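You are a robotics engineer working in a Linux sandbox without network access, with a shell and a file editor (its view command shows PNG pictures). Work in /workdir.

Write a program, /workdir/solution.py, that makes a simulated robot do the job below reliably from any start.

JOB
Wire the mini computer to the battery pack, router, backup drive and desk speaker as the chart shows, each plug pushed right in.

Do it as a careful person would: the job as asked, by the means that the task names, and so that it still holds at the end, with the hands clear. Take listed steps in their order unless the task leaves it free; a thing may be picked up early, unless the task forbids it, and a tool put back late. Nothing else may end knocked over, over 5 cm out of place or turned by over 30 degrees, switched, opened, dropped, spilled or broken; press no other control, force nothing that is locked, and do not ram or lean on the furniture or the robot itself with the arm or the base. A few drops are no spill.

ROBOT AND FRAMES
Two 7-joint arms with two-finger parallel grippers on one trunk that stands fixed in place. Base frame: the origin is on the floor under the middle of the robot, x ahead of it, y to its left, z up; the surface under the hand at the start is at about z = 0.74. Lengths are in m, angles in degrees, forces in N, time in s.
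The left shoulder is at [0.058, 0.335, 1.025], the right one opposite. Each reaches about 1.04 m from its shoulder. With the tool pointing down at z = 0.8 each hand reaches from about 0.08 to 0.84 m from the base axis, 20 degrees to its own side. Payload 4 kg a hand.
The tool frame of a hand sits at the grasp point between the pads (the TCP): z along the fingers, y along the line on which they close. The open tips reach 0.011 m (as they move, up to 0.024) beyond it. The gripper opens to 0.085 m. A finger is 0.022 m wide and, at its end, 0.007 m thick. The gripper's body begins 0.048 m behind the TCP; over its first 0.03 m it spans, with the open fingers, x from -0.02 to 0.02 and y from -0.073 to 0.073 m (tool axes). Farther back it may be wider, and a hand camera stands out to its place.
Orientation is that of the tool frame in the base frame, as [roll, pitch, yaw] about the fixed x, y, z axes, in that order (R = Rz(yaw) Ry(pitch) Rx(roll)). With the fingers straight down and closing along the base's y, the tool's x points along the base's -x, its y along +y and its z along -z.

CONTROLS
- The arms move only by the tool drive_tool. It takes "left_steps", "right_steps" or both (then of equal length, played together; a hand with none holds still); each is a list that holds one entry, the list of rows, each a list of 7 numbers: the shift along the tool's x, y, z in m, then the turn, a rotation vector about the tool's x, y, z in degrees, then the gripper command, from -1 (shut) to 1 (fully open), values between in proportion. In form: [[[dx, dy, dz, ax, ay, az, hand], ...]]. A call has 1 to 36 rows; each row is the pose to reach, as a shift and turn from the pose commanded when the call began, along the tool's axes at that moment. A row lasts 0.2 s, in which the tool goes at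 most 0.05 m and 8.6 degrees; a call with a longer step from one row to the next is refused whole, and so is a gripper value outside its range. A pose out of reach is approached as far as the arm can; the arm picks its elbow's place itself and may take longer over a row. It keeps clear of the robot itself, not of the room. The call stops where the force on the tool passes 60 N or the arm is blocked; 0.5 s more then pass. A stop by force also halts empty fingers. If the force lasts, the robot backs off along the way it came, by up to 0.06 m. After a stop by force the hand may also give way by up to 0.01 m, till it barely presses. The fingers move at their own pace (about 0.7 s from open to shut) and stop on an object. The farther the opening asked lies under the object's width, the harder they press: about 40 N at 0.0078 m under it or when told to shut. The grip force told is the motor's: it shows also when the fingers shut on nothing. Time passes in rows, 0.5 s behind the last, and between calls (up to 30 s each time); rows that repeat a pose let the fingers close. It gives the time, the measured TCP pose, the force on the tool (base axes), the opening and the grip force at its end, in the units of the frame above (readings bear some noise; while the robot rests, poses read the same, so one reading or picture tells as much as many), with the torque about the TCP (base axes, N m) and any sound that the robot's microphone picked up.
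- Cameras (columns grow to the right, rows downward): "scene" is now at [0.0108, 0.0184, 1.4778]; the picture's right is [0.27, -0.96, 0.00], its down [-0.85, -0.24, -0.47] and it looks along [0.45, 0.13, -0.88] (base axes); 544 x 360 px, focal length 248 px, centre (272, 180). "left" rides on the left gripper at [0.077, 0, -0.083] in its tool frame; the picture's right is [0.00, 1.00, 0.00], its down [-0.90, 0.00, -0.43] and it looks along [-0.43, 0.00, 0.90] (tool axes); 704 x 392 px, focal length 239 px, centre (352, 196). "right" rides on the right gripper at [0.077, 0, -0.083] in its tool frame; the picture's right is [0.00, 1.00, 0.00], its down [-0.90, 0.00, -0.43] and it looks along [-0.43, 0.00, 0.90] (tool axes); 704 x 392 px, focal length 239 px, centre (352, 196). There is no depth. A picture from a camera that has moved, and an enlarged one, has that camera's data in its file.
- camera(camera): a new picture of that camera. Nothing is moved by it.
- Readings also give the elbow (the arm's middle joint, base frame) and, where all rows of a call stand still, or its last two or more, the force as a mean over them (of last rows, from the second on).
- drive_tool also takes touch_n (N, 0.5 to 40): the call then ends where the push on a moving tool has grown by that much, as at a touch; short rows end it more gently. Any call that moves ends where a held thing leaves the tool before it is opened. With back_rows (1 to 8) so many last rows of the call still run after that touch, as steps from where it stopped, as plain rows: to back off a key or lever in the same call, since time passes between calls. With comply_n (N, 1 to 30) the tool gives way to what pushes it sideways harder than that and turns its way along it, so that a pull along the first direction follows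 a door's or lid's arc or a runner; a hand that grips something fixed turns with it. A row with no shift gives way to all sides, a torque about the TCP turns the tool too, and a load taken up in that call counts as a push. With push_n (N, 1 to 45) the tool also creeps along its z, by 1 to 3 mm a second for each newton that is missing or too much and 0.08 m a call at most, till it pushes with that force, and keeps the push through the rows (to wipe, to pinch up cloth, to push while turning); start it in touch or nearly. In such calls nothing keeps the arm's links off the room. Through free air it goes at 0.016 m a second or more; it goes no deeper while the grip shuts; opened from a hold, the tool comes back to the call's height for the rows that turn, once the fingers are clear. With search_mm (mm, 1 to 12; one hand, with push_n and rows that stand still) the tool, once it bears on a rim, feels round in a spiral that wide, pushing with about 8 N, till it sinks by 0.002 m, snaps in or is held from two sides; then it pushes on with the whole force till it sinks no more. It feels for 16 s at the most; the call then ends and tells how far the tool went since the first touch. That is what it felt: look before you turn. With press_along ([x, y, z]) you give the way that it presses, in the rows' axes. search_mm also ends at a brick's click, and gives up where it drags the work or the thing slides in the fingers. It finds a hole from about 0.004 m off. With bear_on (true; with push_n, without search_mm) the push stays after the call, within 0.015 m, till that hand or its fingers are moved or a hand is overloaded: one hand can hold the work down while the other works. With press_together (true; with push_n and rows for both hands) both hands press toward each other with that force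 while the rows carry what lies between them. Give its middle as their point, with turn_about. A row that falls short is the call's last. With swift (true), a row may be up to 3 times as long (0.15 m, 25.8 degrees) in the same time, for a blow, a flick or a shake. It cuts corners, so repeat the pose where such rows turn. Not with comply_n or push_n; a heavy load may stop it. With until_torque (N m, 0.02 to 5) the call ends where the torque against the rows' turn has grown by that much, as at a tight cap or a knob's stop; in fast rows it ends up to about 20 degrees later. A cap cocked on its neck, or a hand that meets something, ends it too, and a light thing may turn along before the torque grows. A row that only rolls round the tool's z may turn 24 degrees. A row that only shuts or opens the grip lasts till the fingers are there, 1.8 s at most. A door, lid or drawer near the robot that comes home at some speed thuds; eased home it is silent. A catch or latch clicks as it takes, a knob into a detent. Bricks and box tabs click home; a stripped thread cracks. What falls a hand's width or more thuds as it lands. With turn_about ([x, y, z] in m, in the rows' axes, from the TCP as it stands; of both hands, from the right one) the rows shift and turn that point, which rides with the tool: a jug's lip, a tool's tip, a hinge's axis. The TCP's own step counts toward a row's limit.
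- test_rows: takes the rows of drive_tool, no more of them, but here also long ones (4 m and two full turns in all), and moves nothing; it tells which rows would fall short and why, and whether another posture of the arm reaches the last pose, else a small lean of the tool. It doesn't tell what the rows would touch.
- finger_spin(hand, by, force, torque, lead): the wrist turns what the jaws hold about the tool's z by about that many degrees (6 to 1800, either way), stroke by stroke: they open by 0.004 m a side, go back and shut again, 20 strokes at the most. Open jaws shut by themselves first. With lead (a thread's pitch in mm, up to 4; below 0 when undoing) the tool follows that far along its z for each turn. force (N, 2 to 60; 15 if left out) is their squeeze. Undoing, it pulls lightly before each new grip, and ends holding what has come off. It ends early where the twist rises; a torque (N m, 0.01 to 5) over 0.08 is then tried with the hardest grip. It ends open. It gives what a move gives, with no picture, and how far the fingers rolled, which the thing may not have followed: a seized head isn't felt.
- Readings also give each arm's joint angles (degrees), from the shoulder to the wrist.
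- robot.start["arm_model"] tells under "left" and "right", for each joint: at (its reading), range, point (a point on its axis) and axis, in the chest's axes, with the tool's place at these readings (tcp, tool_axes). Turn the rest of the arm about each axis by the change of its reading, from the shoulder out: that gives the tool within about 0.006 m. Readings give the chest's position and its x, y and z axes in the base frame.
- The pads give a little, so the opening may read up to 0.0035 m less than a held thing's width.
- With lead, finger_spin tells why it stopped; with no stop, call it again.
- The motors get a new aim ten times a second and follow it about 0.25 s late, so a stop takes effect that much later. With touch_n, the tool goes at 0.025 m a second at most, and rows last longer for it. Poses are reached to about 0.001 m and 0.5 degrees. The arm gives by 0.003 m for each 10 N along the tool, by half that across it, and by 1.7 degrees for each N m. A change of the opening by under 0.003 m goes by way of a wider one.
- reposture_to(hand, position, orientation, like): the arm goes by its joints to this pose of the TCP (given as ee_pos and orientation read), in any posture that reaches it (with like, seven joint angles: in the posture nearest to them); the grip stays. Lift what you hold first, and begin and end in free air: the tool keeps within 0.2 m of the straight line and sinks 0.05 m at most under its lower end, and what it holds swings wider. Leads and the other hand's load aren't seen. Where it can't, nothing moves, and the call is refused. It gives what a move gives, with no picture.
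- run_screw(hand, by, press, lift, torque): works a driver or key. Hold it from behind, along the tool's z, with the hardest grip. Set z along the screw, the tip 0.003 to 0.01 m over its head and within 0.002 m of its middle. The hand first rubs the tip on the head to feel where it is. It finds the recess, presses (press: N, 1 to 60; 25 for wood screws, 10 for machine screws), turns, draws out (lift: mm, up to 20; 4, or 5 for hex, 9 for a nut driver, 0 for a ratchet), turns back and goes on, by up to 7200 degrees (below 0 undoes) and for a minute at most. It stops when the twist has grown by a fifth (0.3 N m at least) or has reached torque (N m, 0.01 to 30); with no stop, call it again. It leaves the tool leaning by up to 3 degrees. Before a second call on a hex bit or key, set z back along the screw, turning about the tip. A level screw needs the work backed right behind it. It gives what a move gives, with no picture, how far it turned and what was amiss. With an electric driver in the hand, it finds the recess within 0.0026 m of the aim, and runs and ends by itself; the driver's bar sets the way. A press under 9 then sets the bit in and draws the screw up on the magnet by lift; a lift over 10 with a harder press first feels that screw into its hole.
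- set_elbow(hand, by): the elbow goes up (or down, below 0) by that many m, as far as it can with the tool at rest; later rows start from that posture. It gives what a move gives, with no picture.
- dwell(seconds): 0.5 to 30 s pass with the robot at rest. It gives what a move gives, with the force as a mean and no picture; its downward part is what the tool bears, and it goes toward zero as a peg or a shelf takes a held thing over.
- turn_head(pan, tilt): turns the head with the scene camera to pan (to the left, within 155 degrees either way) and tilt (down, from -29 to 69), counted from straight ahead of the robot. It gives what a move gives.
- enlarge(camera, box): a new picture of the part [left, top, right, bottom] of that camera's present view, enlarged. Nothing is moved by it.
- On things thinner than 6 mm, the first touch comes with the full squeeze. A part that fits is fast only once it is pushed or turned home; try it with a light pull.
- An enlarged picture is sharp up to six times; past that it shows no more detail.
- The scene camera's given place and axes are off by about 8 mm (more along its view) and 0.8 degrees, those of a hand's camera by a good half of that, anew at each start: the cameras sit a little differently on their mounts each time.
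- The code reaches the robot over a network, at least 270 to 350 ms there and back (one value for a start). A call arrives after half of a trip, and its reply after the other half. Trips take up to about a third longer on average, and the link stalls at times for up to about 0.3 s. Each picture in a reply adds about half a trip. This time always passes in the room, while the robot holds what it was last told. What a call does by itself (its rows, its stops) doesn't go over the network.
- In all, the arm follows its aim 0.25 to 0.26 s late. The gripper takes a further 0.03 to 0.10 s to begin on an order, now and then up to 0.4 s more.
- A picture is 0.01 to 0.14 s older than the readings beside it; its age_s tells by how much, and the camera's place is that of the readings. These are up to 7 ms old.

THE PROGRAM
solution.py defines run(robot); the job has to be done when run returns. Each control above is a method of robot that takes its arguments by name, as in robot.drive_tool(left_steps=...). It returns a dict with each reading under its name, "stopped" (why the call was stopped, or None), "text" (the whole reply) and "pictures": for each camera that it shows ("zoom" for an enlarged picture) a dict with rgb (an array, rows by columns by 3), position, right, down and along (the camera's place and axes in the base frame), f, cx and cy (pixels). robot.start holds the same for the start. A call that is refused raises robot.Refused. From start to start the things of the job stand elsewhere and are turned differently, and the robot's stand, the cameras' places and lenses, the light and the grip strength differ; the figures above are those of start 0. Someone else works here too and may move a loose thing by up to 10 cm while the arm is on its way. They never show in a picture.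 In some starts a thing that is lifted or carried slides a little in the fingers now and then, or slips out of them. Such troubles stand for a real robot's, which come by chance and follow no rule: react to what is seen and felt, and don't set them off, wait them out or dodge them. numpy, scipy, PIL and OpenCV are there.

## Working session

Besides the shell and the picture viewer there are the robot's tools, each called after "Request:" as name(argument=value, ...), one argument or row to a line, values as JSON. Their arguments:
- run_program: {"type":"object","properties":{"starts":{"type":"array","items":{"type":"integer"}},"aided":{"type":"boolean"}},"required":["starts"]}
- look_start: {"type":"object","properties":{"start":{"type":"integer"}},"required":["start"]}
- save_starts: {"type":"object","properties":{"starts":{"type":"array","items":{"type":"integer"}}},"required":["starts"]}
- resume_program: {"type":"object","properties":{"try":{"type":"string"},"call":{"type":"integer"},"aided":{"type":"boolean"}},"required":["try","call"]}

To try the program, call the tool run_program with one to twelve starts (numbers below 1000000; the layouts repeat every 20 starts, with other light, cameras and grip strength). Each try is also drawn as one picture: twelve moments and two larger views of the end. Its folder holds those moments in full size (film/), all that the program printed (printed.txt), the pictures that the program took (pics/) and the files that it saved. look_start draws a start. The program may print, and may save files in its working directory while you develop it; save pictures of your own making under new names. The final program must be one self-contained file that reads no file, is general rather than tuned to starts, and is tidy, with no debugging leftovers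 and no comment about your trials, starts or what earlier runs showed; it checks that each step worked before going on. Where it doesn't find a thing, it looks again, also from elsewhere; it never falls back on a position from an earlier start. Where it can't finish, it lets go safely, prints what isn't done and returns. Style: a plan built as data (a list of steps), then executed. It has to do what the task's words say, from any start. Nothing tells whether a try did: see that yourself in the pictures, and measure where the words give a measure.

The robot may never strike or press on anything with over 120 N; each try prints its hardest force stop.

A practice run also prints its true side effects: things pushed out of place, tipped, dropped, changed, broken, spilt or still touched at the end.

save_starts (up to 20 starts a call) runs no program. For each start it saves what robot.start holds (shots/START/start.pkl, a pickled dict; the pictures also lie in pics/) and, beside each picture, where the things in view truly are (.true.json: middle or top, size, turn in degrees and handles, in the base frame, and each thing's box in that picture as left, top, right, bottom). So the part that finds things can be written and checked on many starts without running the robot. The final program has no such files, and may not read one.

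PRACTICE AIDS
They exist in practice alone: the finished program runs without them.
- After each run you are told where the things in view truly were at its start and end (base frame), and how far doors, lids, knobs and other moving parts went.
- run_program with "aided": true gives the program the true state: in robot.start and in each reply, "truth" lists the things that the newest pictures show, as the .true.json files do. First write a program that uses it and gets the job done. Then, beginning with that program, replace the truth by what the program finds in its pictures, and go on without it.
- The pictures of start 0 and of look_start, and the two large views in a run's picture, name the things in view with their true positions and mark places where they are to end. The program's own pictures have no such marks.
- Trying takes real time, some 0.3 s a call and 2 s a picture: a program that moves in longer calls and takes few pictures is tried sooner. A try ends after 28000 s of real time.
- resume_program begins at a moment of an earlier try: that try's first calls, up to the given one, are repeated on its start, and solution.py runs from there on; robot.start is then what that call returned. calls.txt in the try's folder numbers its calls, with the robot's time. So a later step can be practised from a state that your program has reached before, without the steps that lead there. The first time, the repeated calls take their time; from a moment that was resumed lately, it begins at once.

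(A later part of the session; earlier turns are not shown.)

```bash
cd /workdir && cat src/e_job.py
```

```text
# ---------------------------------------------------------------- the job

LEAN = 16.0             # the fingers lean toward the tip, so that the hand stays off the device
CARRY_HEIGHT = 0.068    # a carried plug passes over the leads that are already in
LOOK_HEIGHT = 0.175     # a hand that only looks stays above the tallest device
STAND_OFF = 0.020       # from the tip to the socket, for the last look
MOUTH = 0.003           # a tip that is deeper than this is guided by the socket
AIMS = ((0, 0), (0, 0), (0, 1.3), (0, -1.3), (1.3, 0), (-1.3, 0))   # mm to the left and up, tried in turn


def grasp_pose(hold, lean=LEAN, turned=0.0):
    """Where the hand takes a hold, with the lower corners of its finger tips on the desk."""
    axes = tool_axes(hold.yaw + turned, lean)
    tips = np.array([*hold.point[:2], DESK_Z + FINGER_WIDTH / 2 * abs(np.sin(np.radians(lean)))])
    return Pose(tips - finger_reach(hold.width) * axes[:, 2], axes)


def in_hand(plug, pose):
    return plug.seen_from(pose.position, pose.axes)


def pose_for(held, plug):
    """The hand's pose that puts a plug held in it at the place of another."""
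    axes = plug.axes @ held.axes.T
    return Pose(plug.nose - axes @ held.nose, axes)


class Job:
    """What is known of the desk, and the steps of the work. An end is a device's name and a socket's label."""

    def __init__(self, robot):
        readings = dict(robot.start)
        self.arms = {side: Arm(robot, side, readings) for side in ("left", "right")}
        self.mishaps = (Trouble, robot.Refused, ValueError, cv2.error)
        self.devices = {}
        self.desk_colour = {}
        self.seated = set()
        self.phantoms = []      # places where a closer look found no plug
        self.misgrasped = False

    def socket(self, end):
        return self.devices[end[0]].socket(end[1])

    def seat(self, end):
        return seated_plug(self.devices[end[0]], end[1])

    def other(self, arm):
        return self.arms["right" if arm.side == "left" else "left"]

    # ---- getting about

    def clearance(self, poses, opening):
        points = np.vstack([pose.placed(hand_points(round(opening, 3))) for pose in poses])
        points = points[points[:, 2] < DESK_Z + 0.2]
        return min([device.distance(points).min(initial=1.0) for device in self.devices.values()], default=1.0)

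    def route(self, start, goal, opening, lowest=DESK_Z + 0.085):
        """A way that goes up, over and down, as low as keeps clear of the devices."""
        wanted = min(0.012, self.clearance([start, goal], opening) - MM)
        for z, back in product(np.arange(lowest, DESK_Z + 0.25, 0.04), (0.0, 0.05)):
            way = [start, *(pose.raised_to(z).shifted([-back, 0, 0]) for pose in (start, goal)), goal]
            if self.clearance(list(between(way, 0.015, 8)) or [goal], opening) >= wanted:
                return way[1:]
        raise Trouble("there is no clear way for the hand")

    def rest_pose(self, arm):
        middle = self.devices[COMPUTER].y if self.devices else 0.0
        return Pose(np.array([0.45, middle / 2 + arm.sign * 0.5, 1.06]), tool_axes(arm.sign * 45, 0))

    def park(self, arm):
        rest = self.rest_pose(arm)
        if np.linalg.norm(arm.pose.position - rest.position) > 0.06:
            arm.follow(self.route(arm.pose, rest, arm.opening, DESK_Z + 0.2), rest=0)

    def go(self, arm, goal, opening):
        """Take an empty hand somewhere, with the other one out of its way."""
        self.park(self.other(arm))
        way = self.route(arm.pose, goal, max(arm.opening, opening))
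        arm.opening = opening
        arm.follow(way)

    def go_to_look(self, arm, position, yaw, lean):
        self.go(arm, arm.unstretched(Pose(position, tool_axes(yaw, lean))), FULL_OPENING)

    def let_go(self, arm):
        """Take the load off the fingers, open them a little and draw them back."""
        arm.nudge(arm.force * 0.4 * MM)
        arm.grip(min(arm.width + 0.012, FULL_OPENING))
        arm.follow([arm.pose.shifted(-0.05 * arm.pose.axes[:, 2])], step=0.015, rest=0)

    def withdraw(self):
        """Bring both hands to rest, empty and in an easy posture, from wherever they are."""
        for arm in self.arms.values():
            with suppress(*self.mishaps):
                if arm.opening == 0:
                    self.let_go(arm)
            with suppress(*self.mishaps):
                self.park(arm)
            with suppress(*self.mishaps):
                if arm.pose.position[2] > DESK_Z + 0.25:
                    arm.reposture(self.rest_pose(arm))

    # ---- finding the devices

    def survey(self):
        """Find all devices from afar, with more pictures and a wider search while one is missing."""
        views = []
        for x, y, lean, depth in ((0.38, 0.19, 35, 0.05), (0.36, 0.30, 40, 0.12), (0.44, 0.10, 25, 0.12)):
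            for arm in self.arms.values():
                arm.reposture(Pose(np.array([x, arm.sign * y - 0.03, 1.0]), tool_axes(0, lean)))
                views.append(arm.look())
                arm.reposture(self.rest_pose(arm))
            devices = spot_devices(views, depth)
            if len(devices) == len(FRONTS):
                break
        if COMPUTER not in devices:
            raise Trouble("the computer is not to be seen")
        self.devices.update(devices)

    def calibrate(self, side):
        """Work out how a hand's camera sits, from the computer's sockets seen from four sides."""
        arm, sightings = self.arms[side], []
        computer = self.devices[COMPUTER]
        for turned, lean, back, up in ((0, 0, 0.06, 0.21), (-30 * arm.sign, 10, 0.10, 0.15),
                                       (0, 28, 0.075, 0.125), (20 * arm.sign, 10, 0.10, 0.15)):
            yaw = computer.yaw + turned
            self.go_to_look(arm, computer.point(0.0, up) - back * ahead(yaw), yaw, lean)
            if side not in self.desk_colour:
                self.desk_colour[side] = desk_colour(arm.look(), computer)
            view = arm.look(computer.point(0.0), 1.5)
            _, seen = search_device(view, computer, 0.03, 0.025, [0], 1.5)
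            _, seen = refine_device(view, seen, 1.0)
            pixels = {label: find_socket(view, seen, label) for label in FRONTS[COMPUTER].sockets}
            sightings += [(view.picture, label, pixel) for label, pixel in pixels.items() if pixel is not None]
        if len(sightings) < 12:
            self.park(arm)
            self.survey()
            raise Trouble("too few of the computer's sockets were seen")
        mount, computer, miss = solve_mount(sightings, computer)
        if miss > 0.3:
            raise Trouble("the pictures of the computer's sockets don't agree")
        arm.mount, self.devices[COMPUTER] = mount, computer

    def locate(self, arm, name, turned=0.0):
        """Look closely at a device's front and note its place; if it isn't there, seek it from afar."""
        for again in (False, True):
            if again:
                self.park(arm)
                self.survey()
            if name in self.devices:
                device = self.devices[name]
                yaw = device.yaw + turned
                self.go_to_look(arm, device.point(0.0, LOOK_HEIGHT) - 0.06 * ahead(yaw), yaw, 12)
                view = arm.look(device.point(0.0, 0.04), 2.2 if name == COMPUTER else 2.8)
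                _, device = search_device(view, device, 0.035, 0.03, range(-9, 10, 3), 1.0, ABOVE_PLUGS)
                for step in (1.0, 0.5):
                    score, device = refine_device(view, device, step, ABOVE_PLUGS)
                if score > 0.48:
                    self.devices[name] = device
                    return view
        raise Trouble(f"the {name} is not to be seen")

    def aim_at_socket(self, view, end):
        """Set a device's place by where a picture shows its empty socket; tells whether it does."""
        device = self.devices[end[0]]
        pixel = find_socket(view, device, end[1])
        if pixel is not None:
            shift = view.on_level(pixel, DESK_Z + SOCKET_HEIGHT) - self.socket(end)
            self.devices[end[0]] = replace(device, x=device.x + shift[0], y=device.y + shift[1])
        return pixel is not None

    def examine(self, arm, end):
        """Whether a socket has its plug right in or is empty; a plug that is partly in is pushed home."""
        for turned in (0, -15 * arm.sign, 15 * arm.sign):
            view = self.locate(arm, end[0], turned)
            seat = self.seat(end)
            image = edge_image(view, seat.lead, self.desk_colour[arm.side], shaded=False)
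            fits = (fit_plug(view, image, replace(seat, nose=seat.along(-out)), (6, 1.5, 0, 0, 0, 4), (6, 3, 1.5, 1))
                    for out in (0, 8))
            plug, share = max(fits, key=lambda fit: fit[1])
            if share < 0.6:
                if self.aim_at_socket(view, end):
                    return False
            elif (seat.nose - plug.nose) @ seat.axes[:, 0] < 3 * MM:
                self.seated.add(end)
                return True
            else:
                self.reseat(arm, plug, end)
        raise Trouble(f"the {end[0]}'s {end[1]} socket is neither empty nor rightly filled")

    # ---- finding the plugs

    def lead_images(self, arm, view):
        """Where a picture shows the colour of each lead, leaving out fingers and devices."""
        shown = ~view.covered([*view.fingers, *(device.corners for device in self.devices.values())], 3 * MM)
        return {lead: likeness(view.colours, lead, self.desk_colour[arm.side]) * shown for lead in PLUGS}

    def loose_plugs(self, arm, view, lead, middle, half):
        """The loose plugs of a lead that a picture shows within a rectangle of the desk, the clearest first."""
        found = spot_plugs(view, self.lead_images(arm, view)[lead], lead, middle[:2] - half, middle[:2] + half)
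        seated = [view.on_level(view.project(point), DESK_Z + 5 * MM) for end in CHART[lead] if end in self.seated
                  for point in self.seat(end).along(np.arange(0, -60, -8))]
        return [plug for score, plug in found
                if score > 0.58 and all(np.linalg.norm(plug.middle - point) > 0.012 for point in seated)]

    def plug_near(self, arm, view, plug, within):
        """The clearest plug that a picture shows near where one was seen."""
        for found in self.loose_plugs(arm, view, plug.lead, plug.middle, within + 0.04):
            if np.linalg.norm(found.middle - plug.middle) < within:
                return found
        self.phantoms.append(plug.middle)
        raise Trouble(f"the {plug.lead} plug is no longer where it was seen")

    def choose(self, arm, lead, ends):
        """A loose plug and the empty socket for it, paired so that the lead doesn't cross itself."""
        def doubts(plug):
            return sum(np.linalg.norm(plug.middle - place) < 0.01 for place in self.phantoms)

        x, y = self.devices[COMPUTER].x, np.mean([self.socket(end)[1] for end in CHART[lead]])
        plugs = []
        for aside, lean in ((0.0, 0), (0.0, -20), (0.15, -10), (-0.15, -10)):
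            self.go_to_look(arm, np.array([x - 0.09, y + aside, 0.99]), 0, lean)
            for plug in self.loose_plugs(arm, arm.look(), lead, np.array([x - 0.17, y + aside]), np.array([0.2, 0.34])):
                if all(np.linalg.norm(plug.middle - known.middle) > 0.03 for known in plugs):
                    plugs.append(plug)
            if sum(not doubts(plug) for plug in plugs) >= len(ends):
                break
        if not plugs:
            raise Trouble(f"no loose {lead} plug is to be seen")
        plugs = sorted(sorted(plugs, key=doubts)[:len(ends)], key=lambda plug: plug.middle[1])
        ends = sorted(ends, key=lambda end: self.socket(end)[1])
        pairs = zip(plugs, ends) if len(plugs) == len(ends) else product(plugs, ends)
        return min(pairs, key=lambda pair: np.linalg.norm(pair[0].tip - self.socket(pair[1])))

    def look_down(self, arm, plug):
        """See from above what lies round a plug; one that a cable hides from here counts as where it was seen."""
        x, y, _ = plug.along(-25)
        self.go_to_look(arm, np.array([max(x + 0.058, 0.40), y, DESK_Z + LOOK_HEIGHT]), 0, -12)
        view = arm.look(plug.along(-25), 1.3)
        images = self.lead_images(arm, view)
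        try:
            return Surroundings(view, self.plug_near(arm, view, plug, 0.045), images)
        except Trouble:
            around = Surroundings(view, plug, images)
            if around.spare(body_hold(plug)) > -0.005:
                raise
            return around

    # ---- taking a plug

    def can_take(self, arm, grasp, hold):
        beyond = grasp.shifted([-0.008, 0, -0.003])
        return (self.clearance([grasp, grasp.shifted(0.05 * UP)], hold.opening) > 0.008
                and arm.reaches([grasp.shifted(0.1 * UP), beyond]))

    def is_handy(self, plug):
        """Whether a plug lies before the row of devices, neither close to one nor to the robot."""
        sides = [device.y for device in self.devices.values()]
        return (plug.middle[0] > 0.40 and min(sides) < plug.middle[1] < max(sides)
                and all(plug.tip[0] < device.x and device.distance(plug.tip) > 0.05 for device in self.devices.values()))

    def prepare(self, arm, plug, end):
        """Slide a plug elsewhere if it lies by another cable or where the hand can't take it; gives its place."""
        for _ in range(3):
            around = self.look_down(arm, plug)
            plug, hold = around.plug, body_hold(around.plug)
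            if (not self.misgrasped and around.spare_to_lift(plug) > 0 and abs(plug.yaw) < 60
                    and self.can_take(arm, grasp_pose(hold), hold)):
                break
            self.misgrasped = False
            plug = self.slide(arm, around, end)
        return plug

    def slide(self, arm, around, end):
        """Draw a plug over the desk by its body or its cable, with any hand and slant that can."""
        hold = around.freest_hold()
        place = around.better_place(hold, self.is_handy, self.socket(end))
        for hand, turned, lean in product((arm, self.other(arm)), (0, 180), (0, -15, 15)):
            grasp = grasp_pose(hold, lean, turned)
            release = pose_for(in_hand(around.plug, grasp), place)
            if self.can_take(hand, grasp, hold) and self.can_take(hand, release, hold):
                self.go(hand, grasp.shifted(0.05 * UP), hold.opening)
                self.close_on(hand, grasp, hold)
                hand.follow([grasp.shifted(0.008 * UP), release.shifted(0.008 * UP)], step=0.008, degrees=4)
                self.set_down(hand)
                return place
        raise Trouble(f"no hand can get at the {place.lead} plug")

    def close_on(self, arm, grasp, hold):
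        """Lower the fingers to the desk on both sides of a hold and shut them."""
        arm.follow([grasp.shifted(0.03 * UP), grasp.shifted(0.016 * UP)], step=0.015)
        arm.settle(grasp.shifted(0.016 * UP), UP, 0.7 * MM)
        arm.nudge(-0.02 * UP, rows=10, rest=0, touch_n=3)
        self.misgrasped = True
        if arm.pose.position[2] > grasp.position[2] + 3 * MM:
            raise Trouble("the fingers came down on something")
        arm.grip(0.0)
        if not hold.width - 3.5 * MM < arm.width < hold.width + 1.5 * MM:
            raise Trouble("the fingers didn't shut on the lead alone")
        self.misgrasped = False

    def set_down(self, arm):
        arm.nudge(-0.02 * UP, rows=10, rest=0, touch_n=3)
        self.let_go(arm)

    def pick(self, arm, plug):
        """Grip a lying plug after a last close look; gives its place in the hand."""
        self.go(arm, grasp_pose(body_hold(plug)).shifted(0.05 * UP), body_hold(plug).opening)
        plug = self.plug_near(arm, arm.look(plug.middle, 3.0), plug, 0.015)
        self.close_on(arm, grasp_pose(body_hold(plug)), body_hold(plug))
        across = arm.pose.axes[:, 1]
        middle = plug.middle - across * ((plug.middle - arm.pose.position) @ across)
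        return in_hand(lying_plug(plug.lead, middle, np.degrees(np.arctan2(-across[0], across[1]))), arm.pose)

    # ---- plugging in

    def before(self, held, end, gap):
        """The hand's pose with the held plug's tip that far before a socket."""
        seat = self.seat(end)
        return pose_for(held, seat).shifted(-(gap + held.shape.tip * MM) * seat.axes[:, 0])

    def carry(self, arm, goal):
        """Take a held plug over the other leads to above a pose."""
        start, goal = (pose.raised_to(DESK_Z + CARRY_HEIGHT + 0.02) for pose in (arm.pose, goal))
        arm.follow([start, *self.route(start, goal, 0.02, start.position[2])], step=0.02, degrees=6, rest=0)

    def line_up(self, arm, held, end):
        """Hold a plug before its socket and see both in one picture; gives its place in the hand."""
        arm.follow([self.before(held, end, gap) for gap in (STAND_OFF + 0.008, STAND_OFF)], step=0.012)
        plug = held.carried(arm.pose.position, arm.pose.axes)
        view = arm.look(plug.along(-5), 4.5)
        image = edge_image(view, plug.lead, self.desk_colour[arm.side], shaded=True)
        seen, share = fit_plug(view, image, plug, (4, 2, 0, 0, 4, 1), (6, 3, 1.5, 1))
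        slip = seen.middle - plug.middle
        if share < 0.4 or abs(slip @ plug.axes[:, 0]) > 3.5 * MM or abs(seen.pitch - plug.pitch) > 7:
            raise Trouble(f"the {plug.lead} plug has shifted in the fingers")
        if not self.aim_at_socket(view, end):
            raise Trouble(f"the {end[0]}'s {end[1]} socket is no longer where it was seen")
        return replace(held, nose=held.nose + slip @ arm.pose.axes)

    def push(self, arm, mouth, frame):
        """Push a held plug in, from the pose with its tip at the socket's mouth on; tells whether it snapped.

        Up to the mouth the hand keeps to its line; from there on it gives way to the socket.
        """
        arm.heard, rest = "", arm.force
        for _ in range(24):
            offset, force = (arm.pose.position - mouth.position) @ frame, (arm.force - rest) @ frame
            guided = offset[0] > MOUTH
            if "snap" in arm.heard or -force[0] > (25 if guided else 6) or offset[0] > 0.05:
                break
            aside = np.clip(0.15 * MM * force if guided else -0.7 * offset, -MM, MM)
            if arm.nudge(frame @ [0.0035 if guided else 0.0025, *aside[1:]], rows=2):
                break
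        return "snap" in arm.heard

    def insert(self, arm, held, end):
        """Bring a held plug into its socket, aiming a little differently each time that it meets the rim."""
        self.carry(arm, self.before(held, end, 0.05))
        for aim in AIMS:
            seen = self.line_up(arm, held, end)
            frame = self.seat(end).axes
            mouth = self.before(seen, end, 0.0).shifted(frame @ [0, *aim] * MM)
            near = mouth.shifted(-0.003 * frame[:, 0])
            arm.follow([mouth.shifted(-0.008 * frame[:, 0])], step=0.007)
            arm.follow([near], step=0.005)
            arm.settle(near, frame[:, 0])
            if self.push(arm, mouth, frame):
                return
        raise Trouble(f"the {held.lead} plug doesn't go into the {end[0]}")

    def put_back(self, arm, end, grasp):
        """Draw a plug that is still held away from its socket and lay it down."""
        if arm.width > 0.005:
            arm.follow([arm.pose.shifted(-0.035 * self.seat(end).axes[:, 0])], step=0.008, rest=0)
            self.carry(arm, grasp)
            arm.follow([grasp.shifted(0.014 * UP)], step=0.015)
            self.set_down(arm)

    def plug_in(self, arm, plug, end):
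        held, grasp = self.pick(arm, plug), arm.pose
        try:
            self.insert(arm, held, end)
        except self.mishaps:
            self.put_back(arm, end, grasp)
            raise
        self.let_go(arm)

    def reseat(self, arm, plug, end):
        """Grip a plug that hangs partly in its socket and push it home; if it won't go, lay it on the desk."""
        seat = self.seat(end)
        lying = lying_plug(plug.lead, seat.along(-90), seat.yaw)
        grasp = grasp_pose(body_hold(lying))
        held = in_hand(lying, grasp)
        pose = pose_for(held, plug)
        self.go(arm, pose.shifted(-0.05 * pose.axes[:, 2]), body_hold(plug).opening)
        arm.follow([pose], step=0.01)
        arm.grip(0.0)
        if self.push(arm, self.before(held, end, 0.0), seat.axes):
            self.let_go(arm)
        else:
            self.put_back(arm, end, grasp)
            raise Trouble(f"the {plug.lead} plug doesn't go right into the {end[0]}")

    def wire(self, lead):
        """Plug in both ends of a lead; an end counts once a picture shows it right in, with the hand off it."""
        y = np.mean([self.devices[name].y for name, _ in CHART[lead] if name in self.devices])
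        arm = self.arms["left" if y > self.devices[COMPUTER].y else "right"]
        for _ in range(4):
            empty = [end for end in CHART[lead] if end not in self.seated and not self.examine(arm, end)]
            if not empty:
                return
            plug, end = self.choose(arm, lead, empty)
            self.plug_in(arm, self.prepare(arm, plug, end), end)
        raise Trouble(f"a {lead} plug doesn't stay in")

    def recheck(self, lead):
        """Later leads can tug at this one: look at its ends again, and mend them if need be."""
        self.seated -= set(CHART[lead])
        self.wire(lead)


# ---------------------------------------------------------------- the plan

@dataclass(frozen=True)
class Step:
    action: callable
    subjects: tuple = ()
    attempts: int = 3
    vital: bool = False


PLAN = [
    Step(Job.survey, vital=True),
    *(Step(Job.calibrate, (side,), vital=True) for side in ("right", "left")),
    *(Step(Job.wire, (lead,), attempts=8) for lead in CHART),
    *(Step(Job.recheck, (lead,)) for lead in CHART),
]


def carry_out(job, step):
    """Try a step until it works or its attempts are used up; tells whether it worked."""
    for _ in range(step.attempts):
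        try:
            step.action(job, *step.subjects)
            return True
        except job.mishaps as mishap:
            print(step.action.__name__, *step.subjects, "-", mishap)
            job.withdraw()
    return False


def run(robot):
    job = Job(robot)
    for step in PLAN:
        if not carry_out(job, step) and step.vital:
            break
    job.withdraw()
    missing = [f"the {lead} plug is not in the {name}'s {label} socket"
               for lead, ends in CHART.items() for name, label in ends if (name, label) not in job.seated]
    print("Not done: " + "; ".join(missing) if missing else "Done: all four leads are plugged in at both ends.")
```

```bash
cd /workdir && cat src/z_dev.py; cat down.py; cat show.py; cat brief.py
```

```text
# ---- development logging (not part of the final program)
import pickle, traceback
np.set_printoptions(precision=1, suppress=True, linewidth=220)
LOG = {"pics": [], "truth": [], "clock": 0, "lines": [], "calls": [], "n": 0}
class Spy:
    def __init__(self, robot):
        self._r = robot; self.start = robot.start; self.Refused = robot.Refused; self.n = 0
    def __getattr__(self, name):
        def call(**kw):
            r = getattr(self._r, name)(**kw); self.n += 1; LOG["n"] = self.n
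            LOG["clock"] = r.get("clock", LOG["clock"])
            if r.get("truth"): LOG["truth"] = r["truth"]
            extra = [l for l in r["text"].split("\n") if l.startswith("heard") and "snap" not in l or ("stopped" in l and "as much as was asked" not in l) or "out of reach" in l]
            if extra: note("!!", *extra)
            LOG["calls"].append(dict(n=self.n, name=name, kw=kw, by=[f.name for f in traceback.extract_stack()[-9:-1] if f.name != "wrapped"], reply={k: v for k, v in r.items() if k not in ("pictures", "truth")}))
            return r
        return call
_view_of = Arm.view_of
def view_of(self, picture):
    v = _view_of(self, picture)
    LOG["pics"].append(dict(side=self.side, pic=picture, mount=self.mount.copy(), pos=self.pose.position, axes=self.pose.axes, width=self.width,
                            truth=LOG["truth"], notes=[], devices={k: (d.x, d.y, d.yaw) for k, d in JOB[0].devices.items()}, seated=set(JOB[0].seated),
                            desk=JOB[0].desk_colour.get(self.side), plugs=[], call=LOG["n"], caller=traceback.extract_stack()[-3].name))
    return v
Arm.view_of = view_of
def fmt(w):
    if isinstance(w, Device): return "(%.1f %.1f %.1f)" % (w.x * 1e3, w.y * 1e3, w.yaw)
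    if isinstance(w, (float, np.floating)): return "%.3g" % w
    return str(w).replace("np.float64", "").replace("np.float32", "").replace("array", "")
def note(*words, plug=None):
    text = " ".join(fmt(w) for w in words)
    if plug is not None:
        T = [t for t in LOG["truth"] if t["name"] == plug.lead + " plug"]
        s = plug.shape; c = plug.along((s.tip - s.body - s.sleeve) / 2)
        text += " at %s yaw %.1f pitch %.1f" % (plug.middle * 1e3, plug.yaw, plug.pitch)
        if T:
            t = min(T, key=lambda t: np.linalg.norm(t["centre"] - c))
            text += " TRUE-est %s yaw %.1f tilt %d" % ((t["centre"] - c) @ plug.axes * 1e3, wrap(t["yaw"] + 90 - plug.yaw), t["tilt"])
        if LOG["pics"]: LOG["pics"][-1]["plugs"].append((plug.lead, plug.nose, plug.axes))
    if LOG["pics"]: LOG["pics"][-1]["notes"].append(text)
    LOG["lines"].append("[%d %.0fs p%d] %s" % (LOG["n"], LOG["clock"], len(LOG["pics"]) - 1, text))
JOB = []
def hook(owner, name, after=None, before=None):
    get = owner.__getitem__ if isinstance(owner, dict) else lambda n: getattr(owner, n)
    old = get(name)
    def wrapped(*a, **k):
        if before: before(*a)
        r = old(*a, **k)
        if after: after(r, *a)
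        return r
    owner.__setitem__(name, wrapped) if isinstance(owner, dict) else setattr(owner, name, wrapped)
def caller(): return traceback.extract_stack()[-4].name
G = globals()
hook(Job, "__init__", before=lambda job, robot: JOB.append(job))
hook(G, "spot_devices", lambda r, *a: note("survey", *r.values()))
hook(G, "solve_mount", lambda r, s, c: note("calibrated", len(s), r[2], r[0] * 1e3, r[1]))
hook(G, "refine_device", lambda r, v, d, step, *a: step == 0.5 and note("located", d.name, r[0], r[1]))
hook(G, "spot_plugs", lambda r, v, i, lead, *a: note("spotted", lead, [(round(float(s), 2), (p.middle[:2] * 1e3).round(), round(p.yaw)) for s, p in r]))
def fitted(r, view, image, plug, slack, *a):
    if a:
        d = r[0].seen_from(plug.nose, plug.axes)
        note("inhand" if slack[0] == 4 else "seatfit", "share %.2f dx %.1f dpitch %.1f" % (r[1], d.middle[0] * 1e3 + plug.shape.body / 2, d.pitch), plug=r[0])
hook(G, "fit_plug", fitted)
hook(Job, "aim_at_socket", lambda r, job, view, end: note("aim", r, (job.socket(end) - LOG["was"]) * 1e3), lambda job, view, end: LOG.update(was=job.socket(end)))
hook(Job, "examine", lambda r, job, arm, end: note("EXAMINE", *end, r, plug=job.seat(end) if r else None))
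def true_gap(r, job, arm, end):
    D = [t for t in LOG["truth"] if t["name"] == end[0]]
    if r and D:
        c = np.array(D[0]["centre"]) - 0.06 * ahead(D[0]["yaw"] + 90)
        seat = seated_plug(Device(end[0], c[0], c[1], D[0]["yaw"] + 90), end[1]); s = seat.shape
        c = seat.along((s.tip - s.body - s.sleeve) / 2)
        t = min((t for t in LOG["truth"] if t["name"] == seat.lead + " plug"), key=lambda t: np.linalg.norm(t["centre"] - c))
        note("TRUEGAP", *end, (t["centre"] - c) @ seat.axes * 1e3, round(wrap(t["yaw"] + 90 - seat.yaw)), t["tilt"] - 90)
hook(Job, "examine", true_gap)
hook(Job, "look_down", lambda r, *a: note("down spare %.1f" % (r.spare_to_lift(r.plug) * 1e3), plug=r.plug))
hook(Job, "can_take", lambda r, *a: r or note("can't take"))
hook(Surroundings, "better_place", lambda r, s, hold, *a: note("SLIDE by", hold.width * 1e3, "back %.0f" % np.linalg.norm((hold.point - s.plug.nose) * 1e3), "spare %.1f" % (s.spare(hold) * 1e3), "shift", (r.middle - s.plug.middle) * 1e3, "to spare %.1f" % (s.spare_to_lift(r) * 1e3)))
hook(Job, "plug_near", lambda r, job, arm, view, plug, within: within < 0.02 and note("close", plug=r))
hook(Job, "close_on", lambda r, job, arm, grasp, hold: note("gripped", arm.width * 1e3, (arm.pose.position - grasp.position) * 1e3))
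def pushing(job, arm, mouth, frame): LOG["push"] = (len(LOG["calls"]), arm.force, arm.pose.position)
def pushed(r, job, arm, mouth, frame):
    k, zero, p0 = LOG["push"]; s = arm.side
    rows = [((np.array(c["reply"][s + "_ee_pos"]) - mouth.position) @ frame * 1e3, (np.array(c["reply"].get(s + "_mean force", c["reply"][s + "_force"])) - zero) @ frame) for c in LOG["calls"][k:]]
    note("PUSH", r, "n=%d" % len(rows), "F=%.0f" % max([-f[0] for _, f in rows] + [0]), (p0 - mouth.position) @ frame * 1e3, *("%s%.0f" % (o, -f[0]) for o, f in rows))
hook(Job, "push", pushed, pushing)
hook(Job, "reseat", before=lambda *a: note("RESEAT"))
_run = run
_print = print
def print(*words):
    note("PRINT", *words); _print(*words)
    if words and isinstance(words[-1], Exception) and not isinstance(words[-1], Trouble): note(traceback.format_exc())
def run(robot):
    try:
        _run(Spy(robot))
    finally:
        open("log.txt", "w").write("\n".join(LOG["lines"]) + "\n")
        pickle.dump(LOG["pics"], open("data.pkl", "wb"))
        pickle.dump(LOG["calls"], open("calls.pkl", "wb"))
from show import *
def panel(run,k):
    D=load(run); e=D[k]; v=vw(e); devs={n:Device(n,*d) for n,d in e['devices'].items()}
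    shown=~v.covered([*v.fingers,*(d.corners for d in devs.values())],3*MM)
    ims={l:likeness(v.colours,l,e['desk'])*shown for l in PLUGS}
    p=Plug(*e['plugs'][0]); S=Surroundings(v,p,ims)
    im=np.ascontiguousarray(S.map.flatten(v.rgb).astype(np.uint8)); im=np.clip(im*1.4,0,255).astype(np.uint8)
    im[S.room<0.5*MM]=(255,255,255)
    P=lambda q:tuple(int(round(x)) for x in ((q-S.map.corner)[:2]/MM))
    for h in S.cable: cv2.circle(im,P(h.point),1,(255,255,0),-1)
    h=S.freest_hold(); cv2.circle(im,P(h.point),int(h.room_needed/MM),(255,0,0),1)
    b=body_hold(p); cv2.circle(im,P(b.point),int(b.room_needed/MM),(0,255,255),1)
    for n in e['notes']:
        if n.startswith('SLIDE'):
            import re; s=[float(x) for x in re.search(r'shift \[(.*?)\]',n).group(1).split()]
            cv2.arrowedLine(im,P(p.middle),P(p.middle+np.array(s)*MM),(0,255,0),1)
    return np.ascontiguousarray(im.transpose(1,0,2)[::-1,::-1][60:370,50:350]), '%s p%d %.1f'%(run,k,S.spare_to_lift(p)*1e3)
if __name__=='__main__':
    R=[]
    for a in sys.argv[1:]:
        if ':' in a:
            run,ks=a.split(':'); R+=[panel(run,int(k)) for k in ks.split(',')]
        else: R+=[panel(a,k) for k,e in enumerate(load(a)) if any(n.startswith('SLIDE') for n in e['notes'])]
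    mont([r[0] for r in R],'v/s.png',5,1.0,[r[1] for r in R])
import sys,pickle,numpy as np,cv2
from core import *
from mont import mont
def load(run): return pickle.load(open(f'runs/{run}/data.pkl','rb'))
def vw(e): 
    P=Pose(e['pos'],e['axes'])
    return View(e['pic'],e['mount'],[P.placed(box_corners(b)) for b in hand_boxes(e['width'])[:8]])
def over(e,plugs=None,col=(255,255,0)):
    v=vw(e); im=np.ascontiguousarray(v.rgb.copy())
    for p in (plugs if plugs is not None else [Plug(*q) for q in e['plugs']]):
        for c in plug_solids(p.lead)[:2]:
            h=cv2.convexHull(v.project(p.placed(c)).round().astype(np.int32)); cv2.polylines(im,[h],True,col,1)
    return im
if __name__=='__main__':
    ims=[];lab=[]
    for a in sys.argv[3:]:
        run,ks=a.split(':'); D=load(run)
        for k in ks.split(','): ims.append(over(D[int(k)])); lab.append(f"{run} p{k} {D[int(k)]['caller']}")
    mont(ims,'v/s.png',int(sys.argv[1]),float(sys.argv[2]),lab)
import sys,re,glob,numpy as np
"""brief.py RUNPREFIX... : one line per start with stats + notable events"""
num=lambda s:[float(x) for x in re.findall(r'-?\d+\.?\d*',s)]
for d in sys.argv[1:]:
  for f in sorted(glob.glob(f'runs/{d}*/log.txt'), key=lambda s:(s[:9],int(re.search(r'start(\d+)',s).group(1)))):
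    L=[re.match(r'\[(\d+) (\d+)s p(\S+)\] (.*)',l) for l in open(f)]; L=[m.groups() for m in L if m]
    T=[l[3] for l in L]
    loc=[float(re.search(r' (0\.\d+) \(',t).group(1)) for t in T if t.startswith('located') and re.search(r' (0\.\d+) \(',t)]
    ih=np.array([num(t)[:3] for t in T if t.startswith('inhand')]).reshape(-1,3)
    cal=[' '.join(t.split()[1:3]) for t in T if t.startswith('calib')]
    ey=[num(t.split('TRUE-est')[1])[1] for t in T if t.startswith('close') and 'TRUE' in t]
    seat=[]
    for i,t in enumerate(T):
        if t.startswith('EXAMINE') and ' True' in t:
            fits=[num(x)[:2] for x in T[i-2:i]]; fits[1][1]-=8; seat.append(max(fits))
    seat=np.array(seat).reshape(-1,2)
    print('==',f[5:-8],L[-1][1]+'s',L[-1][0],'calls cal',cal,'loc>=%.2f'%min(loc,default=0),
          'inhand sh>=%.2f dx<=%.1f dp<=%.1f'%(ih[:,0].min(initial=1),np.abs(ih[:,1]).max(initial=0),np.abs(ih[:,2]).max(initial=0)),
          'seat sh>=%.2f dx %.1f..%.1f'%(seat[:,0].min(initial=1),seat[:,1].min(initial=9),seat[:,1].max(initial=-9)), 'ey %.1f'%np.mean(ey) if ey else '','slides',sum(t.startswith('SLIDE') for t in T))
    g=np.array([num(t.split('[')[1]) for t in T if t.startswith('TRUEGAP')][-8:]).reshape(-1,5)
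    if len(g): print('   true last8: along %.1f..%.1f side<=%.1f yaw<=%d tilt<=%d'%(g[:,0].min(),g[:,0].max(),np.abs(g[:,1:3]).max(),np.abs(g[:,3]).max(),np.abs(g[:,4]).max()),T[-1][6:12])
    for n,c,p,t in L:
        if t.startswith(('PUSH False','!!','RESEAT',"can't",'Traceback')) or t.startswith('PRINT') and 'Done' not in t or t.startswith('PUSH') and float(re.search(r'F=(\d+)',t).group(1))>16:
            print('   c%s p%s %s'%(n,p,t[:170]))
```

```bash
cd /workdir && sed -n '/p30\]/,/p50\]/p' runs/014_start28/log.txt | cut -c1-260; python3 down.py 014_start28
```

```text
[108 224s p30] inhand share 0.90 dx 0.2 dpitch 0.9 at [573.8  31.  781.3] yaw -4.2 pitch 0.7 TRUE-est [-1.7 -1.   0.7] yaw 0.2 tilt 90
[108 224s p30] aim True [-0.   0.4  0. ]
[120 243s p30] PUSH True n=7 F=11 [-3.  -0.1 -0.1] [ 0.4  0.5 -0.2]1 [ 1.8  0.5 -0.2]1 [ 3.8  0.  -0.5]3 [ 7.6 -0.1 -0.4]5 [ 8.7 -0.1 -0.4]8 [ 9.6 -0.2 -0.2]11 [14.1  0.  -0.2]9
[125 250s p31] located router 0.905 (624.5 184.3 6.3)
[125 250s p31] seatfit share 0.00 dx -0.0 dpitch 0.0 at [613.9 157.  780. ] yaw 6.3 pitch 0.0 TRUE-est [ -22.1 -128.6    0. ] yaw -11.3 tilt 90
[125 250s p31] seatfit share 0.00 dx -0.0 dpitch 0.0 at [606.  156.1 780. ] yaw 6.3 pitch 0.0 TRUE-est [ -14.1 -128.6    0. ] yaw -11.3 tilt 90
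[125 250s p31] aim True [0.2 0.1 0. ]
[125 250s p31] EXAMINE router LAN False
[127 254s p32] located mini computer 0.786 (617.7 -12.8 -4.5)
[127 254s p32] seatfit share 1.00 dx 0.2 dpitch 0.0 at [607.5  27.9 780. ] yaw -4.3 pitch 0.0 TRUE-est [-1.5 -0.8  0. ] yaw -0.7 tilt 90
[127 254s p32] seatfit share 1.00 dx 8.2 dpitch 0.0 at [607.5  27.9 780. ] yaw -4.3 pitch 0.0 TRUE-est [-1.5 -0.8  0. ] yaw -0.7 tilt 90
[127 254s p32] EXAMINE mini computer NET True at [607.4  28.1 780. ] yaw -4.5 pitch -0.0 TRUE-est [-1.3 -1.1  0. ] yaw -0.5 tilt 90
[127 254s p32] TRUEGAP mini computer NET [-1.2 -1.2  0. ] 0 0
[129 258s p33] spotted network [(0.98, ([494.,  89.]), -17), (0.41, ([595.,  26.]), 0), (0.31, ([512.,  30.]), 36), (0.29, ([422., -12.]), -17), (0.28, ([375.,  -7.]), -173)]
[131 261s p34] spotted network [(0.98, ([494.,  89.]), -18), (0.36, ([573.,  16.]), -7), (0.35, ([466.,   9.]), -168), (0.29, ([489.,  22.]), 174), (0.29, ([516.,  27.]), 169), (0.29, ([415., 113.]), 158)]
[131 261s p34] down spare -7.0 at [494.3  88.9 746.5] yaw -17.6 pitch 0.0 TRUE-est [-1.1 -0.6 -0.5] yaw -0.4 tilt 90
[131 261s p34] SLIDE by 4.5 back 55 spare 10.3 shift [-20. -10.   0.] to spare 12.3
[138 273s p34] gripped 3 [ 0.6  0.8 -0. ]
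[145 284s p35] spotted network [(0.86, ([494., 109.]), 21), (0.31, ([568.,  27.]), 21), (0.3, ([533.,  24.]), 35), (0.3, ([500.,   9.]), -168)]
[145 284s p35] down spare -11.4 at [493.5 109.1 746.5] yaw 20.5 pitch 0.0 TRUE-est [-1.6 -0.3 -0.5] yaw -0.5 tilt 90
[145 284s p35] SLIDE by 4.5 back 55 spare 12.3 shift [-30. -30.   0.] to spare 11.6
[151 295s p35] gripped 3.3 [ 0.3  0.2 -0. ]
[158 306s p36] spotted network [(0.97, ([473.,  97.]), 27), (0.31, ([539.,  25.]), 37), (0.3, ([497.,   9.]), -173), (0.26, ([373.,  43.]), -156)]
[158 306s p36] down spare -4.9 at [472.6  97.  746.5] yaw 27.0 pitch 0.0 TRUE-est [-1.6 -0.2 -0.5] yaw -0.0 tilt 90
[158 306s p36] SLIDE by 4.5 back 55 spare 34.3 shift [-20. -20.   0.] to spare 15.1
[165 319s p36] gripped 3 [ 0.4 -0.9  0.3]
[172 330s p37] spotted network [(0.73, ([461., 103.]), 35), (0.4, ([413.,  75.]), -143)]
[172 330s p37] PRINT wire network - the network plug is no longer where it was seen
[177 345s p38] located router 0.908 (624.4 184.5 6.3)
[177 345s p38] seatfit share 0.00 dx 0.0 dpitch 0.0 at [613.8 157.1 780. ] yaw 6.3 pitch 0.0 TRUE-est [ -22.  -128.7    0. ] yaw -10.3 tilt 90
[177 345s p38] seatfit share 0.00 dx 0.0 dpitch 0.0 at [605.9 156.3 780. ] yaw 6.3 pitch 0.0 TRUE-est [ -14.  -128.7    0. ] yaw -10.3 tilt 90
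[177 345s p38] aim True [0.2 0.1 0. ]
[177 345s p38] EXAMINE router LAN False
[179 349s p39] spotted network [(0.96, ([462., 103.]), 35), (0.41, ([595.,  26.]), 4), (0.32, ([461., -48.]), 17), (0.32, ([480., -33.]), 24), (0.3, ([372., -63.]), -167), (0.29, ([425., -65.]), -146)]
[181 352s p40] spotted network [(0.96, ([462., 103.]), 35)]
[181 352s p40] down spare -3.8 at [461.5 103.  746.5] yaw 34.8 pitch 0.0 TRUE-est [-1.6 -0.3 -0.5] yaw 0.2 tilt 90
[181 352s p40] SLIDE by 4.5 back 55 spare 36.4 shift [-18.1 -22.9   0. ] to spare 17.6
[187 364s p40] gripped 3.3 [-1.3 -0.1 -0.1]
[194 375s p41] spotted network [(0.94, ([451., 104.]), 36), (0.27, ([369.,  35.]), 75)]
[194 375s p41] down spare -7.7 at [451.1 103.7 746.5] yaw 35.7 pitch 0.0 TRUE-est [-1.1 -0.2 -0.5] yaw 0.3 tilt 90
[194 375s p41] SLIDE by 4.5 back 55 spare 42.2 shift [-17.7 -13.4   0. ] to spare 12.7
[201 388s p41] gripped 3.3 [-0.9  0.1  0.2]
[208 399s p42] spotted network [(0.97, ([439., 109.]), 42), (0.27, ([366.,  38.]), 76)]
[208 399s p42] down spare -7.5 at [439.  109.4 746.5] yaw 41.5 pitch 0.0 TRUE-est [-0.9 -0.2 -0.5] yaw -0.5 tilt 90
[208 399s p42] SLIDE by 15 back 16 spare 3.9 shift [-19.7 -10.4   0. ] to spare 13.9
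[215 411s p42] gripped 15 [-0.2 -1.1 -0.1]
[222 422s p43] spotted network [(0.79, ([427., 121.]), 51), (0.37, ([400.,  77.]), -128)]
[222 422s p43] PRINT wire network - the network plug is no longer where it was seen
[227 434s p44] located router 0.905 (624.4 184.3 6.3)
[227 434s p44] seatfit share 0.00 dx 0.0 dpitch 0.0 at [613.8 157.  780. ] yaw 6.3 pitch 0.0 TRUE-est [ -22.2 -128.5    0. ] yaw -10.3 tilt 90
[227 434s p44] seatfit share 0.00 dx 0.0 dpitch 0.0 at [605.9 156.1 780. ] yaw 6.3 pitch 0.0 TRUE-est [ -14.2 -128.5    0. ] yaw -10.3 tilt 90
[227 434s p44] aim True [0.1 0.  0. ]
[227 434s p44] EXAMINE router LAN False
[229 438s p45] spotted network [(0.93, ([427., 121.]), 51), (0.47, ([597.,  23.]), -3), (0.32, ([460., -48.]), 15), (0.3, ([368., -63.]), -170), (0.29, ([420., -66.]), -147)]
[231 441s p46] spotted network [(0.95, ([427., 121.]), 51)]
[231 441s p46] down spare -7.2 at [427.3 120.9 746.5] yaw 50.7 pitch 0.0 TRUE-est [-2.   0.3 -0.5] yaw 0.3 tilt 90
[231 441s p46] SLIDE by 15 back 16 spare 3.8 shift [-19.4 -10.7   0. ] to spare 13.2
[238 454s p46] gripped 14.8 [-0.5  0.2 -0. ]
[245 465s p47] spotted network [(0.98, ([413., 127.]), 58), (0.27, ([350.,  24.]), -124)]
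[245 465s p47] down spare 1.8 at [412.7 126.8 746.5] yaw 58.4 pitch 0.0 TRUE-est [-0.8  0.3 -0.5] yaw -0.4 tilt 90
[248 470s p48] spotted network [(0.99, ([413., 127.]), 58)]
[248 470s p48] close at [412.5 127.3 746.5] yaw 58.2 pitch 0.0 TRUE-est [-1.2 -0.  -0.5] yaw -0.2 tilt 90
[252 479s p48] gripped 15.5 [-0.6  0.4 -0. ]
[255 484s p49] inhand share 0.98 dx 0.0 dpitch -0.2 at [579.2 153.7 780.4] yaw 6.6 pitch -0.2 TRUE-est [-1.3 -0.8 -0.4] yaw 0.4 tilt 90
[255 484s p49] aim True [ 0.4 -0.   0. ]
[265 501s p49] PUSH True n=8 F=11 [-3.1 -0.1  0.1] [-1.  -0.3  0.4]0 [ 2.2 -0.2  0.2]0 [ 3.8 -0.2  0.3]3 [ 7.  -0.3  0.2]4 [ 8.1 -0.3  0.5]7 [ 9.4 -0.1  0.6]11 [14.  -1.2  0.5]8 [17.4 -2.1  0.6]8
[270 507s p50] located router 0.907 (628.4 182.5 8.5)
```

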